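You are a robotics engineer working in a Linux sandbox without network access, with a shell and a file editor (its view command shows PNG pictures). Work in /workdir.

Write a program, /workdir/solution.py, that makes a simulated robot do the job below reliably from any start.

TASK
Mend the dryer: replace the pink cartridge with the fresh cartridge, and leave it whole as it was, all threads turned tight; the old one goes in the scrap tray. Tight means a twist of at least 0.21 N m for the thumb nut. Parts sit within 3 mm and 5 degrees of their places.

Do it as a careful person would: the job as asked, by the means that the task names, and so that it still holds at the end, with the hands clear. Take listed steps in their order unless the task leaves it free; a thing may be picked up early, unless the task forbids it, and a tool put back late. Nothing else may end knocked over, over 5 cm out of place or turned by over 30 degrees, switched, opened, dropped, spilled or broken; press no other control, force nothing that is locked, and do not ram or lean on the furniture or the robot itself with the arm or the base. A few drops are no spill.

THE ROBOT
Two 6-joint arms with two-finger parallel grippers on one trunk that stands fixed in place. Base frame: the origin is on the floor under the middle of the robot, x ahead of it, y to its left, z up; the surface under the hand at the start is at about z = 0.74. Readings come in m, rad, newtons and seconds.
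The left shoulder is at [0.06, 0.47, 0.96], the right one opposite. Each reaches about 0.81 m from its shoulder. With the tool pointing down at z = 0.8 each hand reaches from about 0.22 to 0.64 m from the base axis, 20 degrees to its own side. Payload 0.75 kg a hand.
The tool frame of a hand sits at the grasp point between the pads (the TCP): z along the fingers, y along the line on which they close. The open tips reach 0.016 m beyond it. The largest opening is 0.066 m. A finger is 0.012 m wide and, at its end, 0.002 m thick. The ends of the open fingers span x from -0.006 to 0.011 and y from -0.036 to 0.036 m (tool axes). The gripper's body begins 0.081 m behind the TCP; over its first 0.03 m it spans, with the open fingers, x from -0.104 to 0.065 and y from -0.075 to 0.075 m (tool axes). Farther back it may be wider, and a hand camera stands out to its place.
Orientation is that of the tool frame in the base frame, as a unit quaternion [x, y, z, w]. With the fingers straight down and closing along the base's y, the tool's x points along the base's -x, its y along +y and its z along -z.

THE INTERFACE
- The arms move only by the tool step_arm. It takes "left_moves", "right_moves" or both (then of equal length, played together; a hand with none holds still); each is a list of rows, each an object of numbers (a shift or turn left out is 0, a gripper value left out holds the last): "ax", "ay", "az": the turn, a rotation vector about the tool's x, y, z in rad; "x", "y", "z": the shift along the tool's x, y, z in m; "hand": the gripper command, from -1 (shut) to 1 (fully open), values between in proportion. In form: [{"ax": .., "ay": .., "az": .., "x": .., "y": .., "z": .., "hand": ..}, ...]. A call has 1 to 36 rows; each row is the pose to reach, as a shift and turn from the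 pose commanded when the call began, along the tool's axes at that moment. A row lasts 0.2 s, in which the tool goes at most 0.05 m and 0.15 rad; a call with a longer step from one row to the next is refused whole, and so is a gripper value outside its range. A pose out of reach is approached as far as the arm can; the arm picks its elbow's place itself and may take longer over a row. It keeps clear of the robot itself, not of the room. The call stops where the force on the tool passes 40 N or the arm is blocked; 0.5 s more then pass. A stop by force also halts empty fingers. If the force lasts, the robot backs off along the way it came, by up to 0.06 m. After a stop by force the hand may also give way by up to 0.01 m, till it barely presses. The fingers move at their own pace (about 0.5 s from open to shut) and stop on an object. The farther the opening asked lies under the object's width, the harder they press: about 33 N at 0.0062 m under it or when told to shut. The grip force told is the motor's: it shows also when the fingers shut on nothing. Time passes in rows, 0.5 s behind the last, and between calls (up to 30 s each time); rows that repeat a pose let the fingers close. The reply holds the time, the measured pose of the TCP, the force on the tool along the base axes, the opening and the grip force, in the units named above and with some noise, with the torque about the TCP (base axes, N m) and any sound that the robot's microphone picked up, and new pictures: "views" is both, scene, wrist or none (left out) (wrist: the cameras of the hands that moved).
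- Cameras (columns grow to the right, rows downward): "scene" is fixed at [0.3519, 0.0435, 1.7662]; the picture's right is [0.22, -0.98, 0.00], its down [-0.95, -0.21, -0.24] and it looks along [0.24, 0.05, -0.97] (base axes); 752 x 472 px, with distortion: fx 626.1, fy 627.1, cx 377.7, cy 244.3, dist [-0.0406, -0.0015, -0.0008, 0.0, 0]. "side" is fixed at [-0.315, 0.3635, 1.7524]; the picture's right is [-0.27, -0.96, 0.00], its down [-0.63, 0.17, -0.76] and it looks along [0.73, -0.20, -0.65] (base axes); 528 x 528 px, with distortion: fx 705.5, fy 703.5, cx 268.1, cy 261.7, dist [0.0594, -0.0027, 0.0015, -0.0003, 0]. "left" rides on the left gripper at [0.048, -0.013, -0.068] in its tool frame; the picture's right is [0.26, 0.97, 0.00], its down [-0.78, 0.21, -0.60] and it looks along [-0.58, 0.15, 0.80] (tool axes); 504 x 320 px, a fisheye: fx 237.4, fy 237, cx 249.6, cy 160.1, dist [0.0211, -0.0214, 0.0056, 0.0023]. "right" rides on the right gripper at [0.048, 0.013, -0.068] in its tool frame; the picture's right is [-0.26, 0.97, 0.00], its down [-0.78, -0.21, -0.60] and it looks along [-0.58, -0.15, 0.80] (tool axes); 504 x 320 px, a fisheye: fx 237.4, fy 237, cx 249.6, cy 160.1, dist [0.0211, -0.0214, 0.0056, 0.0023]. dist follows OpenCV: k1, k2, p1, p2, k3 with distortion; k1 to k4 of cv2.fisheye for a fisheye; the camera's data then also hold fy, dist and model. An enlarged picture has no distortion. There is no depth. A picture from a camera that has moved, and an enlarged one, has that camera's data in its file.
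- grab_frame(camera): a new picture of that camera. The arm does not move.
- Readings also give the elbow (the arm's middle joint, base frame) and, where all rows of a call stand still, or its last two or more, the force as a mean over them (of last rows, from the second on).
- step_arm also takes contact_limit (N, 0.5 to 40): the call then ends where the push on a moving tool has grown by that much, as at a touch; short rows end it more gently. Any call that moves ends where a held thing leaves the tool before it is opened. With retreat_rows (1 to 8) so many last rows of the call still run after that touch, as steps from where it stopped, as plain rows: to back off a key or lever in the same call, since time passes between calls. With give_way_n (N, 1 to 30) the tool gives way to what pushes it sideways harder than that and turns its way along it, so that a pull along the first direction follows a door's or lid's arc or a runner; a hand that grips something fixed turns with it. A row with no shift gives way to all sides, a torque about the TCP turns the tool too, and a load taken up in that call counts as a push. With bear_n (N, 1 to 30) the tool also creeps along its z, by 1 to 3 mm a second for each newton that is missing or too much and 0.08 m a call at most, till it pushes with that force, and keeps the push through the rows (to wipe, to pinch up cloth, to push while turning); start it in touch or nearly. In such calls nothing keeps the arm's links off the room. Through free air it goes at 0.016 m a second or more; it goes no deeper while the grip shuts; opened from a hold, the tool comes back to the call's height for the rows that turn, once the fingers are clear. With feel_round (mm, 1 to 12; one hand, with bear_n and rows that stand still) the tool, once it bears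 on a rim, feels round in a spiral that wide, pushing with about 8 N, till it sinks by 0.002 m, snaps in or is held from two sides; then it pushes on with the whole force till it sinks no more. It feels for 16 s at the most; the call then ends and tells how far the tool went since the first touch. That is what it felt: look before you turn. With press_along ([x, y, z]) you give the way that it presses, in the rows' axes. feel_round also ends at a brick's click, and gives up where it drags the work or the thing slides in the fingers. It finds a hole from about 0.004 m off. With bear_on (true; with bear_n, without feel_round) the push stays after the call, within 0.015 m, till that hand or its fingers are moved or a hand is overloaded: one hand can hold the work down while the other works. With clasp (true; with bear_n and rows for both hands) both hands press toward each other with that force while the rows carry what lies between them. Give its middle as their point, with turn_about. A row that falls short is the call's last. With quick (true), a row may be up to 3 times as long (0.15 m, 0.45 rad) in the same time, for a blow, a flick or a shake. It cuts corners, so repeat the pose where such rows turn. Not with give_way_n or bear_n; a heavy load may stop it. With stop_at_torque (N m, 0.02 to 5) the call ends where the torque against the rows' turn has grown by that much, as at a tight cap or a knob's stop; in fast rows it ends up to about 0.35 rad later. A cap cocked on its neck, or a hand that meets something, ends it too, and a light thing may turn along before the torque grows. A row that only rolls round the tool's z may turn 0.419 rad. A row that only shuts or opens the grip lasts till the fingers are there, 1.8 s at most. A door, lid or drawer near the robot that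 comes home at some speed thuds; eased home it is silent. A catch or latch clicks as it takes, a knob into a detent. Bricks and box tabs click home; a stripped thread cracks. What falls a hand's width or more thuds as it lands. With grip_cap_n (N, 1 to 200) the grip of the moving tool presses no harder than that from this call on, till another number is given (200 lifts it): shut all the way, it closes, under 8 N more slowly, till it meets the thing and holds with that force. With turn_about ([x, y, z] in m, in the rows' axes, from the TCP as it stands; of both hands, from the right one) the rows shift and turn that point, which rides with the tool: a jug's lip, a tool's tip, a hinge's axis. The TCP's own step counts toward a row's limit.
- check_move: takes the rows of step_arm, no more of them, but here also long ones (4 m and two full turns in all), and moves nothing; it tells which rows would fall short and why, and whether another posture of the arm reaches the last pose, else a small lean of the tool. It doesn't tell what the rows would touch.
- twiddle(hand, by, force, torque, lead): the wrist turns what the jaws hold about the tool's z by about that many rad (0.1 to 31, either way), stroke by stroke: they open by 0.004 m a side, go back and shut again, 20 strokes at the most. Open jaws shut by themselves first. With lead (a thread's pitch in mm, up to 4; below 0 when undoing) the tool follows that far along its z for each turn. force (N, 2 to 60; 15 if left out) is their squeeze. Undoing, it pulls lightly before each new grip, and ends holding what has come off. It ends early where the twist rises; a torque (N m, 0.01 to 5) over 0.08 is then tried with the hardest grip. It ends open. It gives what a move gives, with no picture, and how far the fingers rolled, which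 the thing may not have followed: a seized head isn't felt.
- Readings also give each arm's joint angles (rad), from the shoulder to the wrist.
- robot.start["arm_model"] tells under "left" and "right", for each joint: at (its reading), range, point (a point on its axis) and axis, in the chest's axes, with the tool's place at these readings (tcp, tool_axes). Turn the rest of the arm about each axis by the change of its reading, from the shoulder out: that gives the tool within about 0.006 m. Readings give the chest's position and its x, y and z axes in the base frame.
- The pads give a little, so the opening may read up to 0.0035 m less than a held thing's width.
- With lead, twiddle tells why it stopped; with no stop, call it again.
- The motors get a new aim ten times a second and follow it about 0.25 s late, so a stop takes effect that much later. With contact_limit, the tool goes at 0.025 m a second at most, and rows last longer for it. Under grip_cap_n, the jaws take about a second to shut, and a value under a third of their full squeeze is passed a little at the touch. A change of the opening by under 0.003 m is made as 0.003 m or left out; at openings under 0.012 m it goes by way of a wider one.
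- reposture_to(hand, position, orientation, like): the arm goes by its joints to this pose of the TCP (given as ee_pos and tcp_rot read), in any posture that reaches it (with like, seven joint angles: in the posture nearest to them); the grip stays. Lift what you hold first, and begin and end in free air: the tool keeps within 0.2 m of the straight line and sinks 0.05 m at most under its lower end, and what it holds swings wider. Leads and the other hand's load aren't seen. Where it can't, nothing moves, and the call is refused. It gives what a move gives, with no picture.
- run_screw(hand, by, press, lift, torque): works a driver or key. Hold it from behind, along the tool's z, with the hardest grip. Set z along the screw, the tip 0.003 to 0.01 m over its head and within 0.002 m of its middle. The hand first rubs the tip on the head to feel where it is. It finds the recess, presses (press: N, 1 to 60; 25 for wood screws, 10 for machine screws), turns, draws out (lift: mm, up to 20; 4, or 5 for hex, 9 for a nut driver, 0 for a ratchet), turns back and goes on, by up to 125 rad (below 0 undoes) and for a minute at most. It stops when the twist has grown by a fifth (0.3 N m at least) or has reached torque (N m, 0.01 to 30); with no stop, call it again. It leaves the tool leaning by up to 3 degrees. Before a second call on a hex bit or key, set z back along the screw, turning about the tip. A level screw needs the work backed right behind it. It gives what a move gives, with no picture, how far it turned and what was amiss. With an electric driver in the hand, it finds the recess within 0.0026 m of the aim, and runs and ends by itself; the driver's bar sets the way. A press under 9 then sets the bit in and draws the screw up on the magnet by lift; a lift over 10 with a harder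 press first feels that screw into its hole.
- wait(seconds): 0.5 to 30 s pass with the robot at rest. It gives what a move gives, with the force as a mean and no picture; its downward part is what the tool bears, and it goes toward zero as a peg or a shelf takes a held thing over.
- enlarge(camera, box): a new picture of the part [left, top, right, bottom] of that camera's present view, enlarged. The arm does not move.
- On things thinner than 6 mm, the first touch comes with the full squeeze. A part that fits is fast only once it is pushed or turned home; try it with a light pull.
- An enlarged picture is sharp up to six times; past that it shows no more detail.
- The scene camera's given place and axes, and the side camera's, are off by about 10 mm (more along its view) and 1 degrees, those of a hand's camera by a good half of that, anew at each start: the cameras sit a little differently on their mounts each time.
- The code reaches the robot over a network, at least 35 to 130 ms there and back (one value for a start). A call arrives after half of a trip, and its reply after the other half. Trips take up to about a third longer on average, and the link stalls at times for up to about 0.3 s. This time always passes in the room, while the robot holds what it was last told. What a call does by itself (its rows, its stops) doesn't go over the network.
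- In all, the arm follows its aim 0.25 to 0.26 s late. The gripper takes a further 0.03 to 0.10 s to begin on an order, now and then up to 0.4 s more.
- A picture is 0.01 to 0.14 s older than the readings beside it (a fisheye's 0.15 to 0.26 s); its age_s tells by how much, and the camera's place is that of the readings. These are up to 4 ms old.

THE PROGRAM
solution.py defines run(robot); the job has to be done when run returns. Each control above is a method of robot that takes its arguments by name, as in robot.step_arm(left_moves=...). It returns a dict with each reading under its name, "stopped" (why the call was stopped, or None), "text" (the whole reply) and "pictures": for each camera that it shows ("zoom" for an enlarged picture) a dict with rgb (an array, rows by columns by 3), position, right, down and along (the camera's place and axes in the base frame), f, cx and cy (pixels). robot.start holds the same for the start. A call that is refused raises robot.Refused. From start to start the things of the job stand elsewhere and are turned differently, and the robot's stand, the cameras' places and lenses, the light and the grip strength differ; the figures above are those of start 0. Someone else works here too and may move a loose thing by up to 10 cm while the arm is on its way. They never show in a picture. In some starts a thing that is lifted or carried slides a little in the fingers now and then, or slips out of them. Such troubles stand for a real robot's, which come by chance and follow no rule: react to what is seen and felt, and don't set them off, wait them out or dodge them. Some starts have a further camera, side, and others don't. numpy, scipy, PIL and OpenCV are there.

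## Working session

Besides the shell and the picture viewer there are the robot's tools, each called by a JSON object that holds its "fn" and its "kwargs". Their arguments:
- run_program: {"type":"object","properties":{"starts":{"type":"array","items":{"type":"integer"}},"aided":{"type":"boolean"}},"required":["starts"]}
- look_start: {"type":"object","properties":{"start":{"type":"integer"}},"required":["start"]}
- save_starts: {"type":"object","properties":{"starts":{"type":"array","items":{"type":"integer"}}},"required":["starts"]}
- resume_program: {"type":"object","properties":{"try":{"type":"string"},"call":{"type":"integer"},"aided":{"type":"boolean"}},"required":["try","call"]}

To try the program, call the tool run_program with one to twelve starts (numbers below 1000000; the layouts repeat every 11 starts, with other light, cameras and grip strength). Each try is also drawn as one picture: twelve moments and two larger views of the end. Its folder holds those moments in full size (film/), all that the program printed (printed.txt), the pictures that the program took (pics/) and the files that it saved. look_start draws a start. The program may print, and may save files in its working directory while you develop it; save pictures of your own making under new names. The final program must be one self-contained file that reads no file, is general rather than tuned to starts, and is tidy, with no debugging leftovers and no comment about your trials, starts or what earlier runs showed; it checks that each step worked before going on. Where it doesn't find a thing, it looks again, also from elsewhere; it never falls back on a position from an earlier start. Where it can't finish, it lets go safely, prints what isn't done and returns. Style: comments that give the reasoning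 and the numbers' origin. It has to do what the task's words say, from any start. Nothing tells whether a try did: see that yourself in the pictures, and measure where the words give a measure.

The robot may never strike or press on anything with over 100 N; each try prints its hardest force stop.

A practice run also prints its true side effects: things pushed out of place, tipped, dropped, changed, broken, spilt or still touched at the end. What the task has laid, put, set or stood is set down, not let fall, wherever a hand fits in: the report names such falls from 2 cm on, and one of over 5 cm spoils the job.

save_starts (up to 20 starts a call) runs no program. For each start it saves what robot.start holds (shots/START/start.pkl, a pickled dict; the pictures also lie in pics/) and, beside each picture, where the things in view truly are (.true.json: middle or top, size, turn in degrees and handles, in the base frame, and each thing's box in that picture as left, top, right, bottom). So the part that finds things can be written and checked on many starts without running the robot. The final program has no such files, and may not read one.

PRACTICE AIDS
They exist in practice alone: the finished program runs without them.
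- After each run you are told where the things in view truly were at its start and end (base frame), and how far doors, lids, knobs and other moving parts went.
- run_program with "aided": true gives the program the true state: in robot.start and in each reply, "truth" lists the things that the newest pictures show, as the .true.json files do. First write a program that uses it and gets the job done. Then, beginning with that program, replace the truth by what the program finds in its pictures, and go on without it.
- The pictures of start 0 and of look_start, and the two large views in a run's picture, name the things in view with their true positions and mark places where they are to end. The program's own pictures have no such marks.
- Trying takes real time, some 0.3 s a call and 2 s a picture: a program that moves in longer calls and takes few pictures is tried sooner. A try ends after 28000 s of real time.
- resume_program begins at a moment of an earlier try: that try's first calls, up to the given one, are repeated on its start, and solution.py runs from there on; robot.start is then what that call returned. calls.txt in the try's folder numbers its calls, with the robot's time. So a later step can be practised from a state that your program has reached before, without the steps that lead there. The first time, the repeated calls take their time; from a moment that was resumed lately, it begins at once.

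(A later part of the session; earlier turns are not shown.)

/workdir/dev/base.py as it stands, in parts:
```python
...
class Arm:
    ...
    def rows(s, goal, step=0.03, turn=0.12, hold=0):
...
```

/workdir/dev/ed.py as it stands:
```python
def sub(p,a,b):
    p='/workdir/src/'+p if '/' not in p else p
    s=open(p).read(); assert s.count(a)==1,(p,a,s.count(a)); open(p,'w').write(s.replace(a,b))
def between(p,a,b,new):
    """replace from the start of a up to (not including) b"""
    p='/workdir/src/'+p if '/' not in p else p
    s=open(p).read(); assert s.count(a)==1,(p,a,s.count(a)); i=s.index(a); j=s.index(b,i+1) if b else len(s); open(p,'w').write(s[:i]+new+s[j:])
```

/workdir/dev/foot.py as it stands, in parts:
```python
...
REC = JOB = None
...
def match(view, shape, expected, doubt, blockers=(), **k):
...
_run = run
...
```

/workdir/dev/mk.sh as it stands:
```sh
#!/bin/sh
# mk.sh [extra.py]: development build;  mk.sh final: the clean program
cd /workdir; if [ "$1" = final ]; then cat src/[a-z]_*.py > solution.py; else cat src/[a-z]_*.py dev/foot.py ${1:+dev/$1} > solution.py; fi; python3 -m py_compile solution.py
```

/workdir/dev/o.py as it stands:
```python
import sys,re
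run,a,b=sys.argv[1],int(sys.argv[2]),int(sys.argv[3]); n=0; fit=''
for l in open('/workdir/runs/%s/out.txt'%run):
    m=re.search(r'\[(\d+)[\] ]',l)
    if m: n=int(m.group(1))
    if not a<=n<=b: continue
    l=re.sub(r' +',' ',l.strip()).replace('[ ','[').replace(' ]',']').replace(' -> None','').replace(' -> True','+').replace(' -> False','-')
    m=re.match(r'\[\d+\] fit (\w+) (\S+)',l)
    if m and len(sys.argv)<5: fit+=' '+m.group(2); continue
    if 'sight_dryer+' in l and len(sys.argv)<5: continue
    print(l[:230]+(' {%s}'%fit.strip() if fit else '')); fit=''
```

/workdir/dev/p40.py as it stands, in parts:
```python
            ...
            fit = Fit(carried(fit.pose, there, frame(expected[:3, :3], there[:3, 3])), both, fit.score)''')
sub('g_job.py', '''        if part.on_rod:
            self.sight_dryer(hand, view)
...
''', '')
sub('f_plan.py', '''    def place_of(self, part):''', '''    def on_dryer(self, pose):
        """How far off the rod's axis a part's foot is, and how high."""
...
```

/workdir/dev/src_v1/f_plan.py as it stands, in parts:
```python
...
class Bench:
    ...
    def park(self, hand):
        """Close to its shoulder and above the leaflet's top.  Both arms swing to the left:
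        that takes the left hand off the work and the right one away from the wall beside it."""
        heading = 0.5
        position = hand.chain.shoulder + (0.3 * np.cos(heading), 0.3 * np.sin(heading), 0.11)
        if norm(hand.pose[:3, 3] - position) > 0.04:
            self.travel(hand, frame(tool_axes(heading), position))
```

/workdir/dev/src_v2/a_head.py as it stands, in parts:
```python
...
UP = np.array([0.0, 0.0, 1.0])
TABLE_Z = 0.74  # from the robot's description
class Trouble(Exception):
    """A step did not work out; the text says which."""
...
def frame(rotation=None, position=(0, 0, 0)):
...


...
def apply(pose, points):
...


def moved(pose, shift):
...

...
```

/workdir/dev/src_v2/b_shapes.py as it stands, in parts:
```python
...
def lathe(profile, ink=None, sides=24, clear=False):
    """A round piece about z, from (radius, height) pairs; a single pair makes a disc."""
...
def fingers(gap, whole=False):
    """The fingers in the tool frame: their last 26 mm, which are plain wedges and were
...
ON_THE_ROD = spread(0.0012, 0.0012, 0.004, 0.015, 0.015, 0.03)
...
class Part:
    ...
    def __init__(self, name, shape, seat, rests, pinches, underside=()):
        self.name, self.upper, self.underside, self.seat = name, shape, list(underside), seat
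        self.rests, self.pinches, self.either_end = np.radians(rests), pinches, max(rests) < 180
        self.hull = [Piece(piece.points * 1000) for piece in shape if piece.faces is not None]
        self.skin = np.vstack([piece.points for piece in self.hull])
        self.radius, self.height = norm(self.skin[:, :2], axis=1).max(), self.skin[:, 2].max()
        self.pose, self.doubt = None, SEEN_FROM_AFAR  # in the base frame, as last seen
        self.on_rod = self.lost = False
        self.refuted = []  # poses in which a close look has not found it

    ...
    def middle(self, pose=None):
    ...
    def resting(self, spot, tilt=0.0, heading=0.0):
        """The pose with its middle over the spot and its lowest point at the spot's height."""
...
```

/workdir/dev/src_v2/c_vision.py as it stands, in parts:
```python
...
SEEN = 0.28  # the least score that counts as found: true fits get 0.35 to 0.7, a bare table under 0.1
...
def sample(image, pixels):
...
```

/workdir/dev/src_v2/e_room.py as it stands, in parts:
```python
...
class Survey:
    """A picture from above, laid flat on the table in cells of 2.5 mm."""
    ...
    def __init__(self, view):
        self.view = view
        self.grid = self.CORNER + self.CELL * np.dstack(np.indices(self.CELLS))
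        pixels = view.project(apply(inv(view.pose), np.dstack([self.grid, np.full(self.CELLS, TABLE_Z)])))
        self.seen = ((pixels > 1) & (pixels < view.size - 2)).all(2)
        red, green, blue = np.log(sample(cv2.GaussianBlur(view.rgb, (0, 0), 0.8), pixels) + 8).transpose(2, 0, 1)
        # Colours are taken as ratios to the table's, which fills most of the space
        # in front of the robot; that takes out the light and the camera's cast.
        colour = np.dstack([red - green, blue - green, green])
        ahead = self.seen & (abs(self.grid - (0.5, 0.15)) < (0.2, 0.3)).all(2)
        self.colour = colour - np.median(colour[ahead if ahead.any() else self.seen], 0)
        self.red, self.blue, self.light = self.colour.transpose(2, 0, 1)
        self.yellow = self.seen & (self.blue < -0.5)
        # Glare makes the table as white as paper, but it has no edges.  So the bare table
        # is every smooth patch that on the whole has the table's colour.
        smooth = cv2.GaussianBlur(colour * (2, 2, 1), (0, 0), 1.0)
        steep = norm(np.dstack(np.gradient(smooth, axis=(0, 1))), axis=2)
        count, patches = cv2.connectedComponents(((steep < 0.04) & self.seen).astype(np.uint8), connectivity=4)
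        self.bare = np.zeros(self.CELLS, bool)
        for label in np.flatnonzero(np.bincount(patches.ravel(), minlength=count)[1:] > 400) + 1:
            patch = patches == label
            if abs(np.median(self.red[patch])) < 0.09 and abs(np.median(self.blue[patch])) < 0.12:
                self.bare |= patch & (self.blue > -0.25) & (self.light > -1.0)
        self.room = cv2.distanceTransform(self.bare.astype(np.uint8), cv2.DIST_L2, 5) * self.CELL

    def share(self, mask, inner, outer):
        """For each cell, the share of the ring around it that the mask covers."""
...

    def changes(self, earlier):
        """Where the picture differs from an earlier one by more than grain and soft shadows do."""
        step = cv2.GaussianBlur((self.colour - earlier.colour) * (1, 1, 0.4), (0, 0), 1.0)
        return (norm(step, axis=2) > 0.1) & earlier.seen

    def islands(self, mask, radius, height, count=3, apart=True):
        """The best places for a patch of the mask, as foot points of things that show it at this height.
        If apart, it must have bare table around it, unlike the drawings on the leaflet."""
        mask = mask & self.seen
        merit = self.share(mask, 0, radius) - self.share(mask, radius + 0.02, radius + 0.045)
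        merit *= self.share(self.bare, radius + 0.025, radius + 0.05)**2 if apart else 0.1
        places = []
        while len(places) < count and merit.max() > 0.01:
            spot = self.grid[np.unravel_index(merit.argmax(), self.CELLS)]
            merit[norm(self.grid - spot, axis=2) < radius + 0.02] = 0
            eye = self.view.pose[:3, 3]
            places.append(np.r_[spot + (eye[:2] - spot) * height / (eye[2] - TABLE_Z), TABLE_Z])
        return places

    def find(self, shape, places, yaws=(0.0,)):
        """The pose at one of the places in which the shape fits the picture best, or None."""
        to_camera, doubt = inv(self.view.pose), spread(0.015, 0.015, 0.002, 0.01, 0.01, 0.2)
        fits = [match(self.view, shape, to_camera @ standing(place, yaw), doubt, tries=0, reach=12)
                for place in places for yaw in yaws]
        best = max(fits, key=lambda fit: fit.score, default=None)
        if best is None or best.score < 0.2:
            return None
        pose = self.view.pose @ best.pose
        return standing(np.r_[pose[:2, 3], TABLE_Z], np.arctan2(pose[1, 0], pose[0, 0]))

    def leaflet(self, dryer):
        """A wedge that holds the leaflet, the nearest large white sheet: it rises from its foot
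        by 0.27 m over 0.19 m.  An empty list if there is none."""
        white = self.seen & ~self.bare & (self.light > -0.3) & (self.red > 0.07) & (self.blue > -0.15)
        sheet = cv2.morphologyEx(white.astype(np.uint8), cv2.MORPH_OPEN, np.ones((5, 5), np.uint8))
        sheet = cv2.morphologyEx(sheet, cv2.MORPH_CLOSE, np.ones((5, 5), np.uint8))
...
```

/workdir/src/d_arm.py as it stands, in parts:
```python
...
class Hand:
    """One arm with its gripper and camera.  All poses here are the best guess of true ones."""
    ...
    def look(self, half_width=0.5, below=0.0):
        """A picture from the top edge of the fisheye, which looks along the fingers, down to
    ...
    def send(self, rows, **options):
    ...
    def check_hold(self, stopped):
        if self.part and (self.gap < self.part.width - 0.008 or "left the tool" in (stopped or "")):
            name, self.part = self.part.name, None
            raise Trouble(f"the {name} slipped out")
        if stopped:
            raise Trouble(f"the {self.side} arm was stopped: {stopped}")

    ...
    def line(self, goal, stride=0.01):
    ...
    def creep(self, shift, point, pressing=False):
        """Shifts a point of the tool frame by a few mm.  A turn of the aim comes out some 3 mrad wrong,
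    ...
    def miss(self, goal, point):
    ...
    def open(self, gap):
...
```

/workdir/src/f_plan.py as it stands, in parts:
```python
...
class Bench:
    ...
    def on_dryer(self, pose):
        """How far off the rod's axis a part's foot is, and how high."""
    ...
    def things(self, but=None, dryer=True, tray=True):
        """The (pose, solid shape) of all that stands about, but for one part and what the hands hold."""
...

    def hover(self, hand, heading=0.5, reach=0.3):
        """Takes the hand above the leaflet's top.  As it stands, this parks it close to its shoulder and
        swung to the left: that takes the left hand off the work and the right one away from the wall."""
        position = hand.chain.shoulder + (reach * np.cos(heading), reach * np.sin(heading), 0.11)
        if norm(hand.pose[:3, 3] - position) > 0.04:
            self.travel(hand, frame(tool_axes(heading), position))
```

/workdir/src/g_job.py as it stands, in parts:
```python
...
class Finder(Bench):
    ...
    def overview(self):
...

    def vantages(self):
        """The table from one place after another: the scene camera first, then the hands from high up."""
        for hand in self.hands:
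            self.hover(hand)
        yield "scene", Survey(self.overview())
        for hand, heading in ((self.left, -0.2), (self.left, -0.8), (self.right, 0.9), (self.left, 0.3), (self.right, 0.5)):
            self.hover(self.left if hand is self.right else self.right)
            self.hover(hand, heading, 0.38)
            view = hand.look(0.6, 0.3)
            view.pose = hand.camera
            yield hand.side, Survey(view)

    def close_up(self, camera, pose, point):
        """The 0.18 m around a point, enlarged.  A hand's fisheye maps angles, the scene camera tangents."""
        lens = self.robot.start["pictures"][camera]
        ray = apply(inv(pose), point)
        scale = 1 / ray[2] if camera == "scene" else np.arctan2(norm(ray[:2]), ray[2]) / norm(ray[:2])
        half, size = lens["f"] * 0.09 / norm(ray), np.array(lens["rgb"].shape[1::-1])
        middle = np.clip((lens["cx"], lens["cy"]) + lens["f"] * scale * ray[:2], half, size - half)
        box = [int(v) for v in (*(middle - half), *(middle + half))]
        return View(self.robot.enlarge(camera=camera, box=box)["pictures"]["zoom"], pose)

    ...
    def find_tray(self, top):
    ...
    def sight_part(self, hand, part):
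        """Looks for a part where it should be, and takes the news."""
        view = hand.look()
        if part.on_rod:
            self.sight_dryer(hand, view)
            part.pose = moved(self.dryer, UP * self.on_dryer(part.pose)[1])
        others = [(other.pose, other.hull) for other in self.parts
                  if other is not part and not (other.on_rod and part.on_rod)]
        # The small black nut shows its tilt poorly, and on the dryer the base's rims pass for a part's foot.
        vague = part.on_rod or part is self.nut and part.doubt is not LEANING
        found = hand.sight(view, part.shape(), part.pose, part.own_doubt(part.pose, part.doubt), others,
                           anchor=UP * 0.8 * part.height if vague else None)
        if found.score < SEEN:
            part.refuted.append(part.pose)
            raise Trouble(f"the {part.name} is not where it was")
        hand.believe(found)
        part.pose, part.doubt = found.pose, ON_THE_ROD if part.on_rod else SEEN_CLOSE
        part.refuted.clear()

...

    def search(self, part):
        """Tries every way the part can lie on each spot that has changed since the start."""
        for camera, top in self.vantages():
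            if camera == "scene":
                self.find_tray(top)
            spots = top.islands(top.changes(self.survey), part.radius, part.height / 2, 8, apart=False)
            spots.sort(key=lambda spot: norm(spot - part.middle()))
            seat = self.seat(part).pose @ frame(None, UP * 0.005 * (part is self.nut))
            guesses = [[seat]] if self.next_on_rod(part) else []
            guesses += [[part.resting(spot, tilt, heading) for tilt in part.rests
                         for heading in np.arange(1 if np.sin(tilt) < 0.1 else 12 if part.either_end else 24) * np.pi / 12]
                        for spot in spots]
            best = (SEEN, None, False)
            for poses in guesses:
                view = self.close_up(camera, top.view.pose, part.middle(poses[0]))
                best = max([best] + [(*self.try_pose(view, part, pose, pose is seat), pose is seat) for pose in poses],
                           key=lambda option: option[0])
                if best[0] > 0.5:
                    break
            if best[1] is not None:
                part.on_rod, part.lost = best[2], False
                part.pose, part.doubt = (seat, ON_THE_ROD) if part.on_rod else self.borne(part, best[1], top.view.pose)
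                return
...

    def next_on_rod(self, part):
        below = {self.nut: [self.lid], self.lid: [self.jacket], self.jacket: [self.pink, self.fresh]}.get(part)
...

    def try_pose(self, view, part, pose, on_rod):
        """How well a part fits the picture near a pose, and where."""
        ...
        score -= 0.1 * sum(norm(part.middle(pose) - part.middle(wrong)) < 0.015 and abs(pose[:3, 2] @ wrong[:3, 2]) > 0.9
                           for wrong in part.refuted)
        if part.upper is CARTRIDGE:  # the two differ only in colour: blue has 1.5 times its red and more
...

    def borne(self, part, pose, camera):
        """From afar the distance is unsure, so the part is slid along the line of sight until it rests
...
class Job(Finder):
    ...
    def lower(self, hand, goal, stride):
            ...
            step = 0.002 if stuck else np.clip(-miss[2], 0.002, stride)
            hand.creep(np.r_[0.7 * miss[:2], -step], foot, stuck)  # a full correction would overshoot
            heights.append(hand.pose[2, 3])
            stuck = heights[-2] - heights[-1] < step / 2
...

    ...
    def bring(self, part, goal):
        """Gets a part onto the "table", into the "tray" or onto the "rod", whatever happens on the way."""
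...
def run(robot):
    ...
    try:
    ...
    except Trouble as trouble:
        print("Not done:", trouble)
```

```bash
cd /workdir/dev && cat > p41.py <<'EOF'
from ed import *
sub('g_job.py', '''            hand.creep(np.r_[0.7 * miss[:2], -step], foot, stuck)  # a full correction would overshoot
''', '''            if step > 0.004:
                hand.line(moved(goal, -UP * (miss[2] + step)))
            else:
                hand.creep(np.r_[0.7 * miss[:2], -step], foot, stuck)  # a full correction would overshoot
''')
sub('e_room.py', '''        red, green, blue = np.log(sample(cv2.GaussianBlur(view.rgb, (0, 0), 0.8), pixels) + 8).transpose(2, 0, 1)
''', '''        self.rgb = sample(cv2.GaussianBlur(view.rgb, (0, 0), 0.8), pixels)
        red, green, blue = np.log(self.rgb + 8).transpose(2, 0, 1)
''')
sub('e_room.py', '''        self.colour = colour - np.median(colour[ahead if ahead.any() else self.seen], 0)
        self.red, self.blue, self.light = self.colour.transpose(2, 0, 1)
''', '''        table = np.median(colour[ahead if ahead.any() else self.seen], 0)
        self.red, self.blue, self.light = (colour - table).transpose(2, 0, 1)
''')
sub('e_room.py', '''        steep = norm(np.dstack(np.gradient(smooth, axis=(0, 1))), axis=2)
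        count, patches = cv2.connectedComponents(((steep < 0.04) & self.seen).astype(np.uint8), connectivity=4)''',
'''        self.steep = norm(np.dstack(np.gradient(smooth, axis=(0, 1))), axis=2)
        count, patches = cv2.connectedComponents(((self.steep < 0.04) & self.seen).astype(np.uint8), connectivity=4)''')
between('e_room.py', "    def changes(self", "    def find(self", '''    def changes(self, earlier):
        """Where the picture differs from an earlier one of the same camera by more than grain and soft
        shadows do.  Even the clear jacket darkens the table by a tenth."""
        step = cv2.GaussianBlur(np.log((self.rgb + 30) / (earlier.rgb + 30)), (0, 0), 1.0)
        shade = cv2.medianBlur((128 + 200 * step).clip(0, 255).astype(np.uint8), 51) / 200 - 0.64
        step = norm(step - shade, axis=2)
        return (step > 0.04 + 4 * np.median(step[earlier.bare])) & self.seen

    def hidden(self, things):
        """The cells that (pose, shape)s hide from the camera, and 5 mm around them."""
        cover, eye = np.zeros(self.CELLS, np.uint8), self.view.pose[:3, 3]
        for pose, shape in things:
            for piece in shape:
                rays = apply(pose, piece.points) - eye
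                spots = eye[:2] + rays[:, :2] * (TABLE_Z - eye[2]) / np.minimum(rays[:, 2:], -0.005)
                cells = ((spots - self.CORNER) / self.CELL).astype(np.int32)
                cv2.fillConvexPoly(cover, cv2.convexHull(cells[:, ::-1].copy()), 1)
        return cv2.dilate(cover, np.ones((5, 5), np.uint8)) > 0

    def peaks(self, merit, apart, height, count):
        """The foot points of things that show at this height where the merit is highest."""
        places, eye = [], self.view.pose[:3, 3]
        while len(places) < count and merit.max() > 0.01:
            spot = self.grid[np.unravel_index(merit.argmax(), self.CELLS)]
            merit = merit * (norm(self.grid - spot, axis=2) > apart)
            places.append(np.r_[spot + (eye[:2] - spot) * height / (eye[2] - TABLE_Z), TABLE_Z])
        return places

    def islands(self, mask, radius, height, count=3):
        """The best places for a patch of the mask with bare table around it, unlike the leaflet's drawings."""
        mask = mask & self.seen
        merit = self.share(mask, 0, radius) - self.share(mask, radius + 0.02, radius + 0.045)
        return self.peaks(merit * self.share(self.bare, radius + 0.025, radius + 0.05)**2, radius + 0.02, height, count)

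''')
between('g_job.py', "    def vantages(self)", "    def close_up(", '''    def vantages(self):
        """The table from one place after another, each with the hand that looks: the scene camera
        first, with the arms out of its way, then the hands from high up."""
        for hand in self.hands:
            self.hover(hand)
        yield None, Survey(self.overview())
        for hand, heading in ((self.left, -0.3), (self.left, -0.9), (self.left, 0.3), (self.right, 0.9), (self.right, 0.3)):
            self.hover(self.left if hand is self.right else self.right)
            self.hover(hand, heading)
            view = hand.look(0.6, 0.3)
            view.pose = hand.camera
            yield hand, Survey(view)

''')
between('g_job.py', "    def search(self", "    def next_on_rod(", '''    def suspects(self, part, hand, top):
        """The spots that show something new which no known thing accounts for, the likeliest first.
        The scene camera can compare its pictures; a hand sees new edges on what was bare table."""
        known = self.things(part, dryer=False, tray=False)
        if hand:
            new = (top.steep > 0.03) & top.seen & (self.survey.room > 0.015)
            known = self.things(part) + [(hand.pose, fingers(hand.gap, whole=True))]
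        else:
            new = top.changes(self.survey) & ~top.hidden([(self.dryer, [lathe([(28, 24), (28, 151)])])])
        size = max(part.radius, part.height / 2)
        merit = cv2.GaussianBlur((new & ~top.hidden(known)).astype(np.float32), (0, 0), 0.6 * size / top.CELL)
        away = norm(top.grid - part.middle()[:2], axis=2)
        merit *= (merit > 0.1) * (merit >= cv2.dilate(merit, np.ones((9, 9), np.uint8))) / (1 + (away / 0.2)**2)
        return top.peaks(merit, size, min(part.radius, part.height / 2), 6)

    def search(self, part):
        """Tries the part on its seat, and every way that it can lie on each suspect spot."""
        for hand, top in self.vantages():
            if not hand:
                self.find_tray(top)
            seat = self.seat(part).pose @ frame(None, UP * 0.005 * (part is self.nut))
            guesses = [[seat]] if self.next_on_rod(part) else []
            guesses += [[part.resting(spot, tilt, heading) for tilt in part.rests
                         for heading in np.arange(1 if np.sin(tilt) < 0.1 else 12 if part.either_end else 24) * np.pi / 12]
                        for spot in self.suspects(part, hand, top)]
            best = (SEEN, None, False)
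            for poses in guesses:
                view = self.close_up(hand.side if hand else "scene", top.view.pose, part.middle(poses[0]))
                best = max([best] + [(*self.try_pose(view, part, pose, pose is seat), pose is seat) for pose in poses],
                           key=lambda option: option[0])
                if best[0] > 0.45:
                    break
            if best[1] is not None:
                part.on_rod, part.lost = best[2], False
                part.pose, part.doubt = (seat, ON_THE_ROD) if part.on_rod else self.borne(part, best[1], top.view.pose)
                part.unproven.append(part.pose)
                return
        raise Trouble(f"the {part.name} is nowhere to be seen")

''')
sub('g_job.py', "            part.refuted.append(part.pose)\n", "")
sub('g_job.py', "part.refuted.clear()", "part.unproven.clear()")
sub('g_job.py', "for wrong in part.refuted)", "for wrong in part.unproven)")
sub('b_shapes.py', "self.refuted = []  # poses in which a close look has not found it", "self.unproven = []  # poses that a search has given and no close look has borne out")
sub('f_plan.py', '''    def hover(self, hand, heading=0.5, reach=0.3):''', '''    def hover(self, hand, heading=0.5):''')
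sub('f_plan.py', "(reach * np.cos(heading), reach * np.sin(heading), 0.11)", "(0.3 * np.cos(heading), 0.3 * np.sin(heading), 0.11)")
EOF
python3 p41.py && cat > drop.py <<'EOF'


# ---- deliberate drops, to practise the recovery
import random
def main(robot):
    rng = random.Random(int(robot.start['left_ee_pos'][0] * 1e5) + SEED)
    todo = {k: rng.uniform(0.03, 0.4 if k[1] == 'rod' else 0.33) for k in rng.sample(LEGS, COUNT)}; print('[0] drops', todo)
    cur = {}; bring = Job.bring; send = Hand.send; truth = {}
    def b(self, part, goal):
        cur['key'] = (part.name.split()[0], goal); bring(self, part, goal)
    Job.bring = b
    def s(self, rows, **o):
        key = cur.get('key')
        if self.part and key in todo and 'x' in rows[0]:
            p = np.array([[0, 0, 0]] + [[r['x'], r['y'], r['z']] for r in rows]); d = np.cumsum(norm(np.diff(p, axis=0), axis=1))
            if d[-1] > 0.02 and d[-1] > todo[key]:
                k = int(np.searchsorted(d, todo.pop(key))); rows = [dict(r) for r in rows[:k + 1]]; rows[-1]['hand'] = min(1.0, (self.gap + 0.02) / 0.033 - 1)
                send(self, rows); P = self.pose @ self.hold
                print('[%d] DROP' % REC.n, key, 'foot', ((P[:3, 3] - (0, 0, TABLE_Z)) * 1e3).round(0), 'off rod %.0f' % (JOB.on_dryer(P)[0] * 1e3)); send(self, [dict(x=0.)] * 4); send(self, [dict(hand=-1.)]); return 'the held thing left the tool'
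            if d[-1] > 0.02: todo[key] -= d[-1]
        return send(self, rows, **o)
    Hand.send = s
    search = Job.search
    def se(self, part):
        try: search(self, part)
        finally:
            t = robot.r.step_arm(left_moves=[dict(x=0.)], views='scene').get('truth', [])
            for q in (t if isinstance(t, list) else t.get('things', [])):
                if part.name.split()[0] in q.get('name', ''): print('    [%d] TRUE' % REC.n, {k: v for k, v in q.items() if k not in ('box', 'name', 'handles')})
    Job.search = se
    _run(robot)
LEGS = [('nut', 'table'), ('lid', 'table'), ('jacket', 'table'), ('pink', 'tray'), ('fresh', 'rod'), ('jacket', 'rod'), ('lid', 'rod'), ('nut', 'rod')]
SEED, COUNT = 0, 3
EOF
./mk.sh drop.py; cat /workdir/start0/pics/*.true.json 2>/dev/null | head -30; ls /workdir/shots | head -3;  cat $(ls /workdir/shots/*/pics/*scene.true.json | head -1) | head -c 900
```

```text
0
1
10
{"time_s": 0.0, "things": [{"name": "fresh cartridge", "centre": [0.66, 0.149, 0.777], "size": [0.04, 0.038, 0.075], "yaw": 43.0, "tilt": 0, "foot_top_z": [0.74, 0.815], "box": [356, 182, 381, 220]}, {"name": "clear jacket", "centre": [0.556, 0.229, 0.809], "size": [0.056, 0.055, 0.09], "yaw": -45.0, "tilt": 0, "foot_top_z": [0.764, 0.854], "box": [290, 238, 326, 270]}, {"name": "dryer lid", "centre": [0.556, 0.229, 0.862], "size": [0.058, 0.058, 0.028], "yaw": -45.0, "tilt": 0, "foot_top_z": [0.848, 0.876], "box": [281, 220, 320, 258]}, {"name": "thumb nut", "centre": [0.556, 0.229, 0.884], "size": [0.032, 0.032, 0.016], "yaw": -45.0, "tilt": 0, "foot_top_z": [0.876, 0.892], "box": [287, 222, 310, 245]}, {"name": "pink cartridge", "centre": [0.556, 0.229, 0.808], "size": [0.04, 0.038, 0.075], "yaw": -45.0, "tilt": 0, "foot_top_z": [0.771, 0.846], "box":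 [297, 248, 320, 264]}, {"name": "
```

```bash
cd /workdir/dev && python3 - <<'EOF'
from ed import *
sub('/workdir/dev/drop.py', "t = robot.r.step_arm(left_moves=[dict(x=0.)], views='scene').get('truth', [])", "t = robot.grab_frame(camera='scene').get('truth', [])")
sub('/workdir/dev/drop.py', "{k: v for k, v in q.items() if k not in ('box', 'name', 'handles')})", "(np.array(q['centre']) * 1e3).round(0), 'tilt', q.get('tilt'))")
EOF
./mk.sh drop.py; cat > r.py <<'EOF'
# recovery digest: r.py run...
import sys,re,glob
for run in sorted(sum([glob.glob('/workdir/runs/%s*'%a) for a in sys.argv[1:]],[])):
    print('==',run[14:]); on=False; spots=[]
    for l in open(run+'/out.txt'):
        l=re.sub(r' +',' ',l.strip()).replace('[ ','[').replace(' ]',']').replace(' -> None','').replace('. ',' ').replace('.]',']')
        if 'DROP' in l or 'Trying' in l or 'While' in l or 'Not done' in l or 'Error' in l or 'STOP' in l and 'torque grew' not in l:
            on=True
            if 'slipped out' not in l: print(l[:130])
        elif ' bring ' in l: on=False
        elif on and ' spot ' in l: spots.append(re.search(r' (-?\d\.\d\d) ',l).group(1))
        elif on and re.search(r'\] search (rod|table|tray|fallen)|TRUE|plan ->|secure -> False',l): print(' ',l[:110], ' '.join(spots)); spots=[]
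EOF
```

```text
(no output)
```

{"fn": "run_program", "kwargs": {"starts": [9,3,7,1], "aided": true}}

```text
start 9: the program ran to its end; ended at 883 s after 595 calls; force stops 1, the hardest at 49 N; side effects: none; picture: runs/026_start9/film.png
truly, at the start (base frame, m): fresh cartridge middle [0.525, 0.191, 0.777], turned 134.0 degrees; clear jacket middle [0.486, 0.299, 0.809], turned -45.0 degrees; dryer lid middle [0.486, 0.299, 0.862], turned -45.0 degrees; thumb nut middle [0.486, 0.299, 0.884], turned -45.0 degrees; pink cartridge middle [0.486, 0.299, 0.808], turned -45.0 degrees; gel tray top [0.437, -0.027, 0.744], turned -74.0 degrees; scrap tray middle [0.437, -0.027, 0.757], turned -74.0 degrees; leaflet middle [0.673, 0.457, 0.873], turned -41.0 degrees; safety goggles middle [0.38, 0.801, 0.777], turned -30.0 degrees
truly, at the end (base frame, m): fresh cartridge middle [0.486, 0.3, 0.808], turned 159.0 degrees; clear jacket middle [0.486, 0.299, 0.809], turned -41.0 degrees; dryer lid middle [0.486, 0.299, 0.862], turned -43.0 degrees; thumb nut middle [0.486, 0.299, 0.884], turned -141.0 degrees; pink cartridge middle [0.416, -0.011, 0.781], turned -78.0 degrees; gel tray top [0.437, -0.027, 0.744], turned -74.0 degrees; safety goggles middle [0.38, 0.801, 0.777], turned -30.0 degrees
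Trying again: the jacket slipped out
Trying again: the jacket is not where it was
Trying again: the right arm was stopped: stopped in row 3 (right hand): the force on the tool passed its limit at 49 N (the readings are from after the stop); the commanded pose is now the measured one
Trying again: the fresh cartridge slipped out
cpu 166

start 3: the program ran to its end; ended at 626 s after 469 calls; force stops 0; side effects: none; picture: runs/026_start3/film.png
truly, at the start (base frame, m): fresh cartridge middle [0.384, 0.252, 0.777], turned -173.0 degrees; clear jacket middle [0.45, 0.334, 0.809], turned -45.0 degrees; dryer lid middle [0.45, 0.334, 0.862], turned -45.0 degrees; thumb nut middle [0.45, 0.334, 0.884], turned -45.0 degrees; pink cartridge middle [0.45, 0.334, 0.808], turned -45.0 degrees; gel tray top [0.346, 0.027, 0.744], turned -31.0 degrees; leaflet middle [0.581, 0.511, 0.873], turned -30.0 degrees
truly, at the end (base frame, m): fresh cartridge middle [0.451, 0.335, 0.808], turned -159.0 degrees; clear jacket middle [0.451, 0.334, 0.809], turned 14.0 degrees; dryer lid middle [0.451, 0.335, 0.862], turned -122.0 degrees; thumb nut middle [0.44, 0.072, 0.756], turned 57.0 degrees; pink cartridge middle [0.352, 0.031, 0.781], turned -112.0 degrees; gel tray top [0.346, 0.027, 0.744], turned -31.0 degrees; safety goggles middle [0.344, 0.836, 0.777], turned -30.0 degrees; leaflet middle [0.581, 0.511, 0.873], turned -30.0 degrees
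Trying again: no hand can take the nut where it has to go
Trying again: no hand can take the nut where it has to go
Trying again: no hand can take the nut where it has to go
Trying again: no hand can take the nut where it has to go
Trying again: no hand can take the nut where it has to go
Trying again: no hand can take the nut where it has to go
Trying again: no hand can take the nut where it has to go
Not done: the nut would not go to the rod
cpu 139

start 7: the program ran to its end; ended at 807 s after 558 calls; force stops 0; side effects: none; picture: runs/026_start7/film.png
truly, at the start (base frame, m): fresh cartridge middle [0.597, 0.191, 0.777], turned -87.0 degrees; clear jacket middle [0.556, 0.299, 0.809], turned -45.0 degrees; dryer lid middle [0.556, 0.299, 0.862], turned -45.0 degrees; thumb nut middle [0.556, 0.299, 0.884], turned -45.0 degrees; pink cartridge middle [0.556, 0.299, 0.808], turned -45.0 degrees; gel tray top [0.467, -0.019, 0.744], turned -71.0 degrees; scrap tray middle [0.467, -0.019, 0.757], turned -71.0 degrees
truly, at the end (base frame, m): fresh cartridge middle [0.557, 0.299, 0.808], turned -31.0 degrees; clear jacket middle [0.557, 0.299, 0.809], turned -70.0 degrees; dryer lid middle [0.557, 0.299, 0.862], turned -43.0 degrees; thumb nut middle [0.556, 0.299, 0.884], turned 133.0 degrees; pink cartridge middle [0.458, -0.015, 0.781], turned -123.0 degrees; gel tray top [0.467, -0.019, 0.744], turned -71.0 degrees; safety goggles middle [0.45, 0.801, 0.777], turned -30.0 degrees
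Trying again: the jacket slipped out
Trying again: the lid slipped out
Trying again: the nut slipped out
cpu 105

start 1: the program ran to its end; ended at 1120 s after 627 calls; force stops 3, the hardest at 52 N; side effects: none; picture: runs/026_start1/film.png
truly, at the start (base frame, m): fresh cartridge middle [0.631, 0.107, 0.777], turned 78.0 degrees; clear jacket middle [0.556, 0.228, 0.809], turned -45.0 degrees; dryer lid middle [0.556, 0.228, 0.862], turned -45.0 degrees; thumb nut middle [0.556, 0.228, 0.884], turned -45.0 degrees; pink cartridge middle [0.556, 0.228, 0.808], turned -45.0 degrees; gel tray top [0.458, 0.056, 0.744], turned -7.0 degrees; scrap tray middle [0.458, 0.056, 0.757], turned -7.0 degrees; leaflet middle [0.728, 0.323, 0.873], turned -39.0 degrees
truly, at the end (base frame, m): fresh cartridge middle [0.556, 0.228, 0.808], turned -26.0 degrees; clear jacket middle [0.371, 0.531, 0.768], turned 4.0 degrees; dryer lid middle [0.361, 0.22, 0.754], turned -51.0 degrees; thumb nut middle [0.422, 0.337, 0.748], turned 108.0 degrees; pink cartridge middle [0.448, 0.058, 0.781], turned -61.0 degrees; gel tray top [0.458, 0.056, 0.744], turned -7.0 degrees; scrap tray middle [0.458, 0.056, 0.757], turned -7.0 degrees; leaflet middle [0.728, 0.323, 0.873], turned -39.0 degrees
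Trying again: the jacket is not where it was
Trying again: the jacket is not where it was
Trying again: the jacket is not where it was
Trying again: the jacket is not where it was
Trying again: the jacket is not where it was
Trying again: the jacket is not where it was
Trying again: the jacket is not where it was
Not done: the jacket would not go to the rod
cpu 327
```

```bash
cd /workdir && python3 dev/r.py 026 | cut -c1-140 | awk '/^==/{n=0} {n++} n<24'
```

```text
== 026_start1
[207] DROP ('pink', 'tray') foot [555 228 100] off rod 1
  [215] search rod [554 228 809] tilt 0 0.67
  [216] TRUE [557 228 808] tilt 0 
  [216] plan -> Leg(0.03 left lean 0 tray[456.1 55.7 744]) 
[275] STOP stopped in row 13 (left hand): the force on the tool passed its limit at 40 N (the readings are from after the stop); t
Trying again: the left arm was stopped: stopped in row 13 (left hand): the force on the tool passed its limit at 40 N (the reading
While getting clear: something is in the way of the fresh cartridge
While getting clear: something is in the way of the fresh cartridge
While getting clear: something is in the way of the fresh cartridge
  [328] search table [334 -63 778] tilt 0 (3s) 0.00 0.52
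  [329] TRUE [335 -59 777] tilt 0 
  [329] plan -> Leg(0.15 left lean 5 rod[554.4 228 771]) 
[409] DROP ('jacket', 'rod') foot [379 464 148] off rod 294
  [421] search tray [479 68 768] tilt 90 (10s) -0.24 0.42 0.07 0.04 0.20 0.52
  [422] TRUE [371 531 768] tilt 90 
  [422] plan -> Leg(11.15 right lean -122 fallen[495 -160 767.8]) (4s) 
Trying again: the jacket is not where it was
  [439] search tray [479 69 768] tilt 90 (12s) -0.26 0.43 0.03 0.21 0.43 0.07 0.20
  [440] TRUE [371 531 768] tilt 90 
  [440] plan -> Leg(11.18 right lean -122 fallen[495 -160 767.8]) (3s) 
Trying again: the jacket is not where it was
  [455] search fallen [367 528 768] tilt 90 (12s) -0.14 0.30 0.03 0.21 0.43 0.07 0.23
== 026_start3
[116] DROP ('lid', 'table') foot [361 438 156] off rod 136
  [124] search table [367 432 754] tilt 0 (6s) -0.25 0.46
  [125] TRUE [369 434 754] tilt 0 
[173] DROP ('pink', 'tray') foot [438 200 186] off rod 134
  [181] search table [445 225 778] tilt 0 0.09 0.53
  [182] TRUE [448 225 777] tilt 0 
  [182] plan -> Leg(0.23 left lean 0 tray[346.9 31.5 744]) 
[409] DROP ('nut', 'rod') foot [456 360 159] off rod 27
  [420] search fallen [436 75 756] tilt 90 (12s) 0.10 0.12 0.30 0.03 0.50
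  [421] TRUE [440 72 756] tilt 90 
Trying again: no hand can take the nut where it has to go
  [424] search fallen [436 75 756] tilt 90 (3s) 0.10 0.49
  [425] TRUE [440 72 756] tilt 90 
Trying again: no hand can take the nut where it has to go
  [428] search fallen [436 75 756] tilt 90 (4s) 0.10 0.49
  [429] TRUE [440 72 756] tilt 90 
Trying again: no hand can take the nut where it has to go
  [432] search fallen [436 75 756] tilt 90 (4s) 0.10 0.49
  [433] TRUE [440 72 756] tilt 90 
Trying again: no hand can take the nut where it has to go
  [436] search fallen [436 75 756] tilt 90 (4s) 0.10 0.50
  [437] TRUE [440 72 756] tilt 90 
== 026_start7
[146] DROP ('jacket', 'table') foot [476 255 190] off rod 92
  [154] search table [490 255 785] tilt 0 (3s) -0.63 0.46
  [155] TRUE [491 254 785] tilt 0 
[336] DROP ('lid', 'rod') foot [432 370 169] off rod 142
  [344] search table [407 377 754] tilt 0 (5s) 0.29 0.45
  [345] TRUE [409 376 754] tilt 0 
  [345] plan -> Leg(0.12 left lean 0 rod[555.7 301.1 848]) 
[414] DROP ('nut', 'rod') foot [537 403 161] off rod 104
  [422] search table [521 428 748] tilt 0 (4s) 0.18 0.66
  [423] TRUE [523 426 748] tilt 0 
  [423] plan -> Leg(0.27 left lean 0 rod[555.7 301.1 875.5]) 
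== 026_start9
[149] DROP ('jacket', 'table') foot [488 299 92] off rod 1
  [161] search fallen [432 -446 768] tilt 90 (11s) 0.18 0.20 0.17 0.18 0.34 0.08
  [162] TRUE [485 299 809] tilt 0 
  [162] plan -> Leg(7.80 right lean 48 table[300 80 740]) (22s) 
Trying again: the jacket is not where it was
  [177] search fallen [541 -468 768] tilt 90 (14s) 0.17 0.31 0.21 0.13 0.16 0.11 0.06
  [178] TRUE [485 299 809] tilt 0 
  [178] plan -> Leg(8.33 right lean -48 table[340 120 740]) (15s) 
[180] STOP stopped in row 3 (right hand): the force on the tool passed its limit at 49 N (the readings are from after the stop); t
Trying again: the right arm was stopped: stopped in row 3 (right hand): the force on the tool passed its limit at 49 N (the readin
  [191] search rod [489 299 809] tilt 0 (7s) 0.17 0.27 0.10 0.12 0.29
  [192] TRUE [485 299 809] tilt 0 
  [192] plan -> Leg(1.83 left lean 0 table[340 360 740]) 
[273] DROP ('fresh', 'rod') foot [527 191 71] off rod 115
  [282] search table [523 191 778] tilt 0 (3s) -0.00 0.57
  [283] TRUE [522 192 777] tilt 0 
  [283] plan -> Leg(0.07 left lean 0 rod[489.1 299.3 771]) 
```

```bash
cd /workdir && python3 dev/o.py 026_start1 250 300 | cut -c1-200; python3 - <<'EOF'
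import pickle,numpy as np
log=pickle.load(open('/workdir/runs/026_start1/log.pkl','rb'))
for l in log[272:290]:
    r=l['rep']
    if 'left_ee_pos' in r: print(l['n'], r['clock'], r['left_ee_pos'], r['left_ft_force'], r['left_joint angles'], r['left_elbow'], r['right_ee_pos'], str(r['stopped'])[:20])
EOF
ls runs/026_start1/film
```

```text
[250] lower+ foot [-100. -171.5 12.3] tilt [0.4 -0.2] dz 3.5 1.1 1.4 0.2 3.2 lat 3.5 1.5 2.7 2.7 2.6
[255] lower- foot [-95.4 -175. 6.] tilt [0.1 0.3] dz 4.4 1.6 0.0 0.2 0.1 lat 1.8 3.4 1.5 0.8 3.3
[260] sight_part pink [-96.2 -174.1 4.2] tilt 0.1 err [-2.4 -1.7 -5.7 6.4 -2.7 -1.8] {0.57}
[260 t367] bring fresh rod
[260] plan -> Leg(5.59 left lean 35 table[340. -60. 740.]) (11s)
[260 t367] pick fresh left lean 35
[263] sight_part fresh [74.5 -113.1 -0.1] tilt 0.0 err [-1.6 -3.7 1.3 5.6 -2.7 -2.7] {0.51}
[269] sight_part fresh [74.5 -113.3 -0.1] tilt 0.0 err [-1.9 -2.9 1.3 5.8 -2.6 -2.8] {0.55}
[274] sight_hold+ pinch [4.4 -0.2 13.2] tilt [-32.6 0.2] gap 38.5 {0.58}
[274 t397] set_down L table[340. -60. 740.]
[275] STOP stopped in row 13 (left hand): the force on the tool passed its limit at 40 N (the readings are from after the stop); the commanded pose is now the measured one
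Trying again: the left arm was stopped: stopped in row 13 (left hand): the force on the tool passed its limit at 40 N (the readings are from after the stop); the commanded pose is now the measured one
[275 t402] get_clear L fresh
[278] sight_hold+ pinch [4.6 -0.2 13.1] tilt [-32.7 0.2] gap 38.5 {0.58}
[278 t404] set_down L table[340. -60. 740.]
[281] sight_hold+ pinch [4.6 -0.1 13.2] tilt [-32.8 0.1] gap 38.5 {0.69}
[286] lower- foot [-211.7 -288.7 14.9] tilt [-0.7 1.2] dz -0.1 -0.0 -0.0 -0.0 lat 3.9 3.1 3.0 3.0
While getting clear: something is in the way of the fresh cartridge
[289] sight_hold+ pinch [4.7 -0.1 13.] tilt [-33.8 -0.1] gap 38.1 {0.72}
[292] sight_hold+ pinch [4.7 -0.1 13.] tilt [-33.8 -0.1] gap 38.1 {0.71}
[292 t430] set_down L table[340. -60. 740.]
[295] sight_hold+ pinch [4.7 -0.1 13.] tilt [-33.9 -0.2] gap 38.1 {0.71}
272 396.0 [0.6302, 0.1168, 0.8249] [7.7, -6.7, -4.8] [0.63, 0.995, 0.0, 0.848, -0.356, 0.813, 0.853] [0.289, 0.3027, 1.073] [0.3219, -0.3284, 1.0718] None
273 397.0 [0.6301, 0.1169, 0.8251] [5.7, -4.0, -5.0] [0.63, 0.995, 0.0, 0.848, -0.354, 0.815, 0.853] [0.2891, 0.303, 1.0739] [0.3219, -0.3284, 1.0718] None
275 401.8 [0.5632, -0.0574, 0.8672] [9.2, -7.7, -1.5] [0.796, 1.159, 0.0, 0.436, 0.059, 0.838, -0.065] [0.2689, 0.256, 1.0261] [0.3219, -0.3284, 1.0718] stopped in row 13 (l
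276 403.2 [0.5675, -0.0549, 0.9069] [1.6, -1.2, 0.4] [0.791, 1.131, 0.0, 0.37, 0.054, 0.906, -0.049] [0.2692, 0.2589, 1.0342] [0.3219, -0.3284, 1.0718] None
277 404.3 [0.5676, -0.0549, 0.899] [7.6, -8.4, -0.5] [0.791, 1.136, 0.0, 0.384, 0.054, 0.89, -0.049] [0.269, 0.259, 1.0321] [0.3219, -0.3284, 1.0718] None
279 417.5 [0.349, -0.0558, 0.8254] [-2.6, 4.6, 8.1] [0.867, 0.86, 0.0, 1.173, 0.822, 0.956, -1.669] [0.2322, 0.2672, 1.1099] [0.3219, -0.3284, 1.0718] None
280 418.6 [0.349, -0.0559, 0.8254] [-2.1, 5.3, 7.7] [0.867, 0.862, 0.0, 1.173, 0.824, 0.956, -1.669] [0.2322, 0.2672, 1.1099] [0.3219, -0.3284, 1.0718] None
282 420.1 [0.3475, -0.0545, 0.8253] [8.7, -9.2, -0.6] [0.867, 0.857, 0.0, 1.182, 0.827, 0.958, -1.674] [0.2319, 0.2671, 1.111] [0.3219, -0.3284, 1.0718] None
283 421.2 [0.3469, -0.0556, 0.8254] [6.9, -4.5, 4.7] [0.867, 0.855, 0.0, 1.19, 0.84, 0.949, -1.688] [0.2321, 0.2679, 1.1119] [0.3219, -0.3284, 1.0718] None
284 422.2 [0.3468, -0.0556, 0.8254] [7.7, -4.6, 6.1] [0.867, 0.853, 0.0, 1.196, 0.843, 0.944, -1.689] [0.2311, 0.268, 1.1121] [0.3219, -0.3284, 1.0718] None
285 423.2 [0.3465, -0.0552, 0.8254] [5.5, -3.0, 6.5] [0.867, 0.846, 0.0, 1.21, 0.852, 0.932, -1.7] [0.2309, 0.268, 1.114] [0.3219, -0.3284, 1.0718] None
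286 424.2 [0.346, -0.0552, 0.8254] [6.8, -3.7, 8.4] [0.869, 0.845, 0.0, 1.215, 0.859, 0.925, -1.71] [0.2299, 0.269, 1.1151] [0.3219, -0.3284, 1.0718] None
287 425.5 [0.3334, -0.0573, 0.8341] [3.6, -3.2, -6.3] [0.89, 0.819, 0.0, 1.227, 0.834, 0.941, -1.686] [0.2238, 0.2679, 1.1209] [0.3219, -0.3284, 1.0718] None
288 426.6 [0.3335, -0.0574, 0.8345] [3.9, -4.5, -5.0] [0.89, 0.819, 0.0, 1.227, 0.834, 0.941, -1.686] [0.224, 0.2681, 1.122] [0.3219, -0.3284, 1.0718] None
00_0s.png
01_54s.png
02_98s.png
03_154s.png
04_245s.png
05_363s.png
06_491s.png
07_646s.png
08_727s.png
09_845s.png
10_984s.png
11_1120s.png
```

```bash
cd /workdir && python3 - <<'EOF'
import pickle,numpy as np,glob,re,collections
log=pickle.load(open('/workdir/runs/026_start1/log.pkl','rb'))
for n in (275,279,283): print(n, [l for l in log[n]['rep']['text'].split('\n') if not re.match(r'(left_|right_|chest|clock)',l)], [k for k in log[n]['rep'] if not re.match(r'(left_|right_|chest|clock)',k)])
C=collections.Counter()
for f in glob.glob('/workdir/runs/02[156]_*/log.pkl'):
    for l in pickle.load(open(f,'rb'))[1:]:
        if l['name']=='step_arm':
            for t in l['rep']['text'].split('\n'):
                if not re.match(r'(left_|right_|chest|clock|left joints allow|right joints allow)',t): C[(re.sub(r'[-\d.]+','#',t)[:230])]+=1
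for k,v in C.most_common(): print(v,k)
EOF
```

```text
275 ["left joints allow a turn about the tool's z of: [2.967, -3.142]", 'stops so far: 1, the hardest at 40 N', 'stopped in row 13 (left hand): the force on the tool passed its limit at 40 N (the readings are from after the stop); the commanded pose is now the measured one'] ['stopped', 'text', "left joints allow a turn about the tool's z of", 'stops so far', 'stopped in row 13 (left hand)', 'truth', 'pictures']
279 ["left joints allow a turn about the tool's z of: [1.396, -4.712]", 'stops so far: 1, the hardest at 40 N'] ['stopped', 'text', "left joints allow a turn about the tool's z of", 'stops so far', 'truth', 'pictures']
283 ["left joints allow a turn about the tool's z of: [1.222, -4.712]", 'stops so far: 1, the hardest at 40 N'] ['stopped', 'text', "left joints allow a turn about the tool's z of", 'stops so far', 'truth', 'pictures']
471 stops so far: #, the hardest at # N
12 stopped in row # (left hand): the torque grew by the amount asked; the commanded pose is now the measured one
7 heard: thud
3 stopped in row # (left hand): the held thing left the tool; the commanded pose is now the measured one
3 stopped in row # (left hand): the force on the tool passed its limit at # N (the readings are from after the stop); the commanded pose is now the measured one
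1 right hand out of reach, approached as far as the arm can: row # (row #: joint # at its end (# is at the shoulder); short by # m and # rad)
1 stopped in row # (right hand): the force on the tool passed its limit at # N (the readings are from after the stop); the commanded pose is now the measured one
```

View /workdir/runs/026_start1/film/06_491s.png

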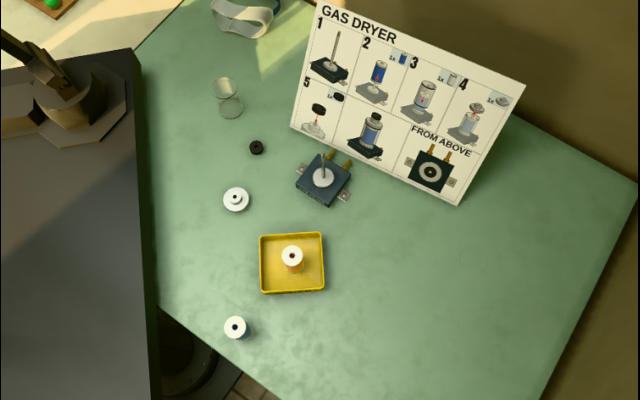

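```bash
cd /workdir && python3 - <<'EOF'
import pickle,numpy as np,glob,re
R=[]
for f in sorted(glob.glob('/workdir/runs/02[156]_*/log.pkl')):
    for l in pickle.load(open(f,'rb'))[1:]:
        r=l['rep']
        if l['name']=='step_arm':
            s='left' if 'left_moves' in l['kw'] else 'right'
            R.append((r[s+'_joint angles'][3], np.linalg.norm(r[s+'_ft_force']), r[s+'_joint angles'][5]))
            if r['stopped'] and 'force on' in r['stopped']: print(f[14:24], l['n'], r[s+'_ee_pos'], r[s+'_joint angles'], r['stopped'][:18], r['stopped'][60:85])
R=np.array(R)
for a,b in zip([0,.45,.5,.55,.6,.7,.8,1,1.3],[.45,.5,.55,.6,.7,.8,1,1.3,3]):
    m=(R[:,0]>=a)&(R[:,0]<b)
    if m.any(): print(a,b,m.sum(),np.percentile(R[m,1],[50,95,100]).round(0))
EOF
python3 dev/o.py 026_start1 300 460 | grep -i -B2 -A1 "STOP" | cut -c1-170; cat dev/t24.py
```

```text
026_start1 275 [0.5632, -0.0574, 0.8672] [0.796, 1.159, 0.0, 0.436, 0.059, 0.838, -0.065] stopped in row 13  its limit at 40 N (the re
026_start1 462 [0.4001, 0.6283, 0.8296] [-0.789, 0.742, 0.0, 1.595, 0.709, 1.611, -2.347] stopped in row 3 ( ts limit at 52 N (the rea
026_start1 497 [0.3973, 0.6317, 0.831] [-0.803, 0.747, 0.0, 1.588, 0.71, 1.63, -2.347] stopped in row 2 ( ts limit at 48 N (the rea
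026_start9 180 [0.4696, -0.4887, 0.9318] [-0.354, 0.08, 0.0, 2.145, 1.066, 0.794, -1.47] stopped in row 3 ( its limit at 49 N (the re
0 0.45 18 [ 4. 17. 19.]
0.45 0.5 4 [ 7. 11. 11.]
0.5 0.55 1 [24. 24. 24.]
0.55 0.6 10 [10. 22. 23.]
0.6 0.7 64 [17. 21. 23.]
0.7 0.8 448 [12. 21. 23.]
0.8 1 1757 [10. 18. 26.]
1 1.3 1552 [ 7. 15. 24.]
1.3 3 2992 [ 5. 13. 37.]
from t12 import *
j=job(int(sys.argv[1])); rng=np.random.default_rng(int(sys.argv[1]))
for p in j.parts[:4]: p.on_rod=False; p.lost=True
for part,tilt in ((j.nut,180),(j.nut,90),(j.nut,90),(j.lid,180),(j.lid,136),(j.lid,136),(j.jacket,90),(j.jacket,90),(j.pink,90),(j.pink,90)):
    a=rng.uniform(2.3,5.0); spot=j.dryer[:3,3]+rng.uniform(.1,.17)*np.array([np.cos(a),np.sin(a),0]); h=rng.uniform(0,6.28)
    part.lost=False; part.pose=part.resting(spot,np.radians(tilt),h)
    print(part.name[:6],tilt,spot[:2].round(2),'%3.0f'%np.degrees(h),go(j,part,'tray' if part is j.pink else 'table'),flush=True); part.lost=True
```

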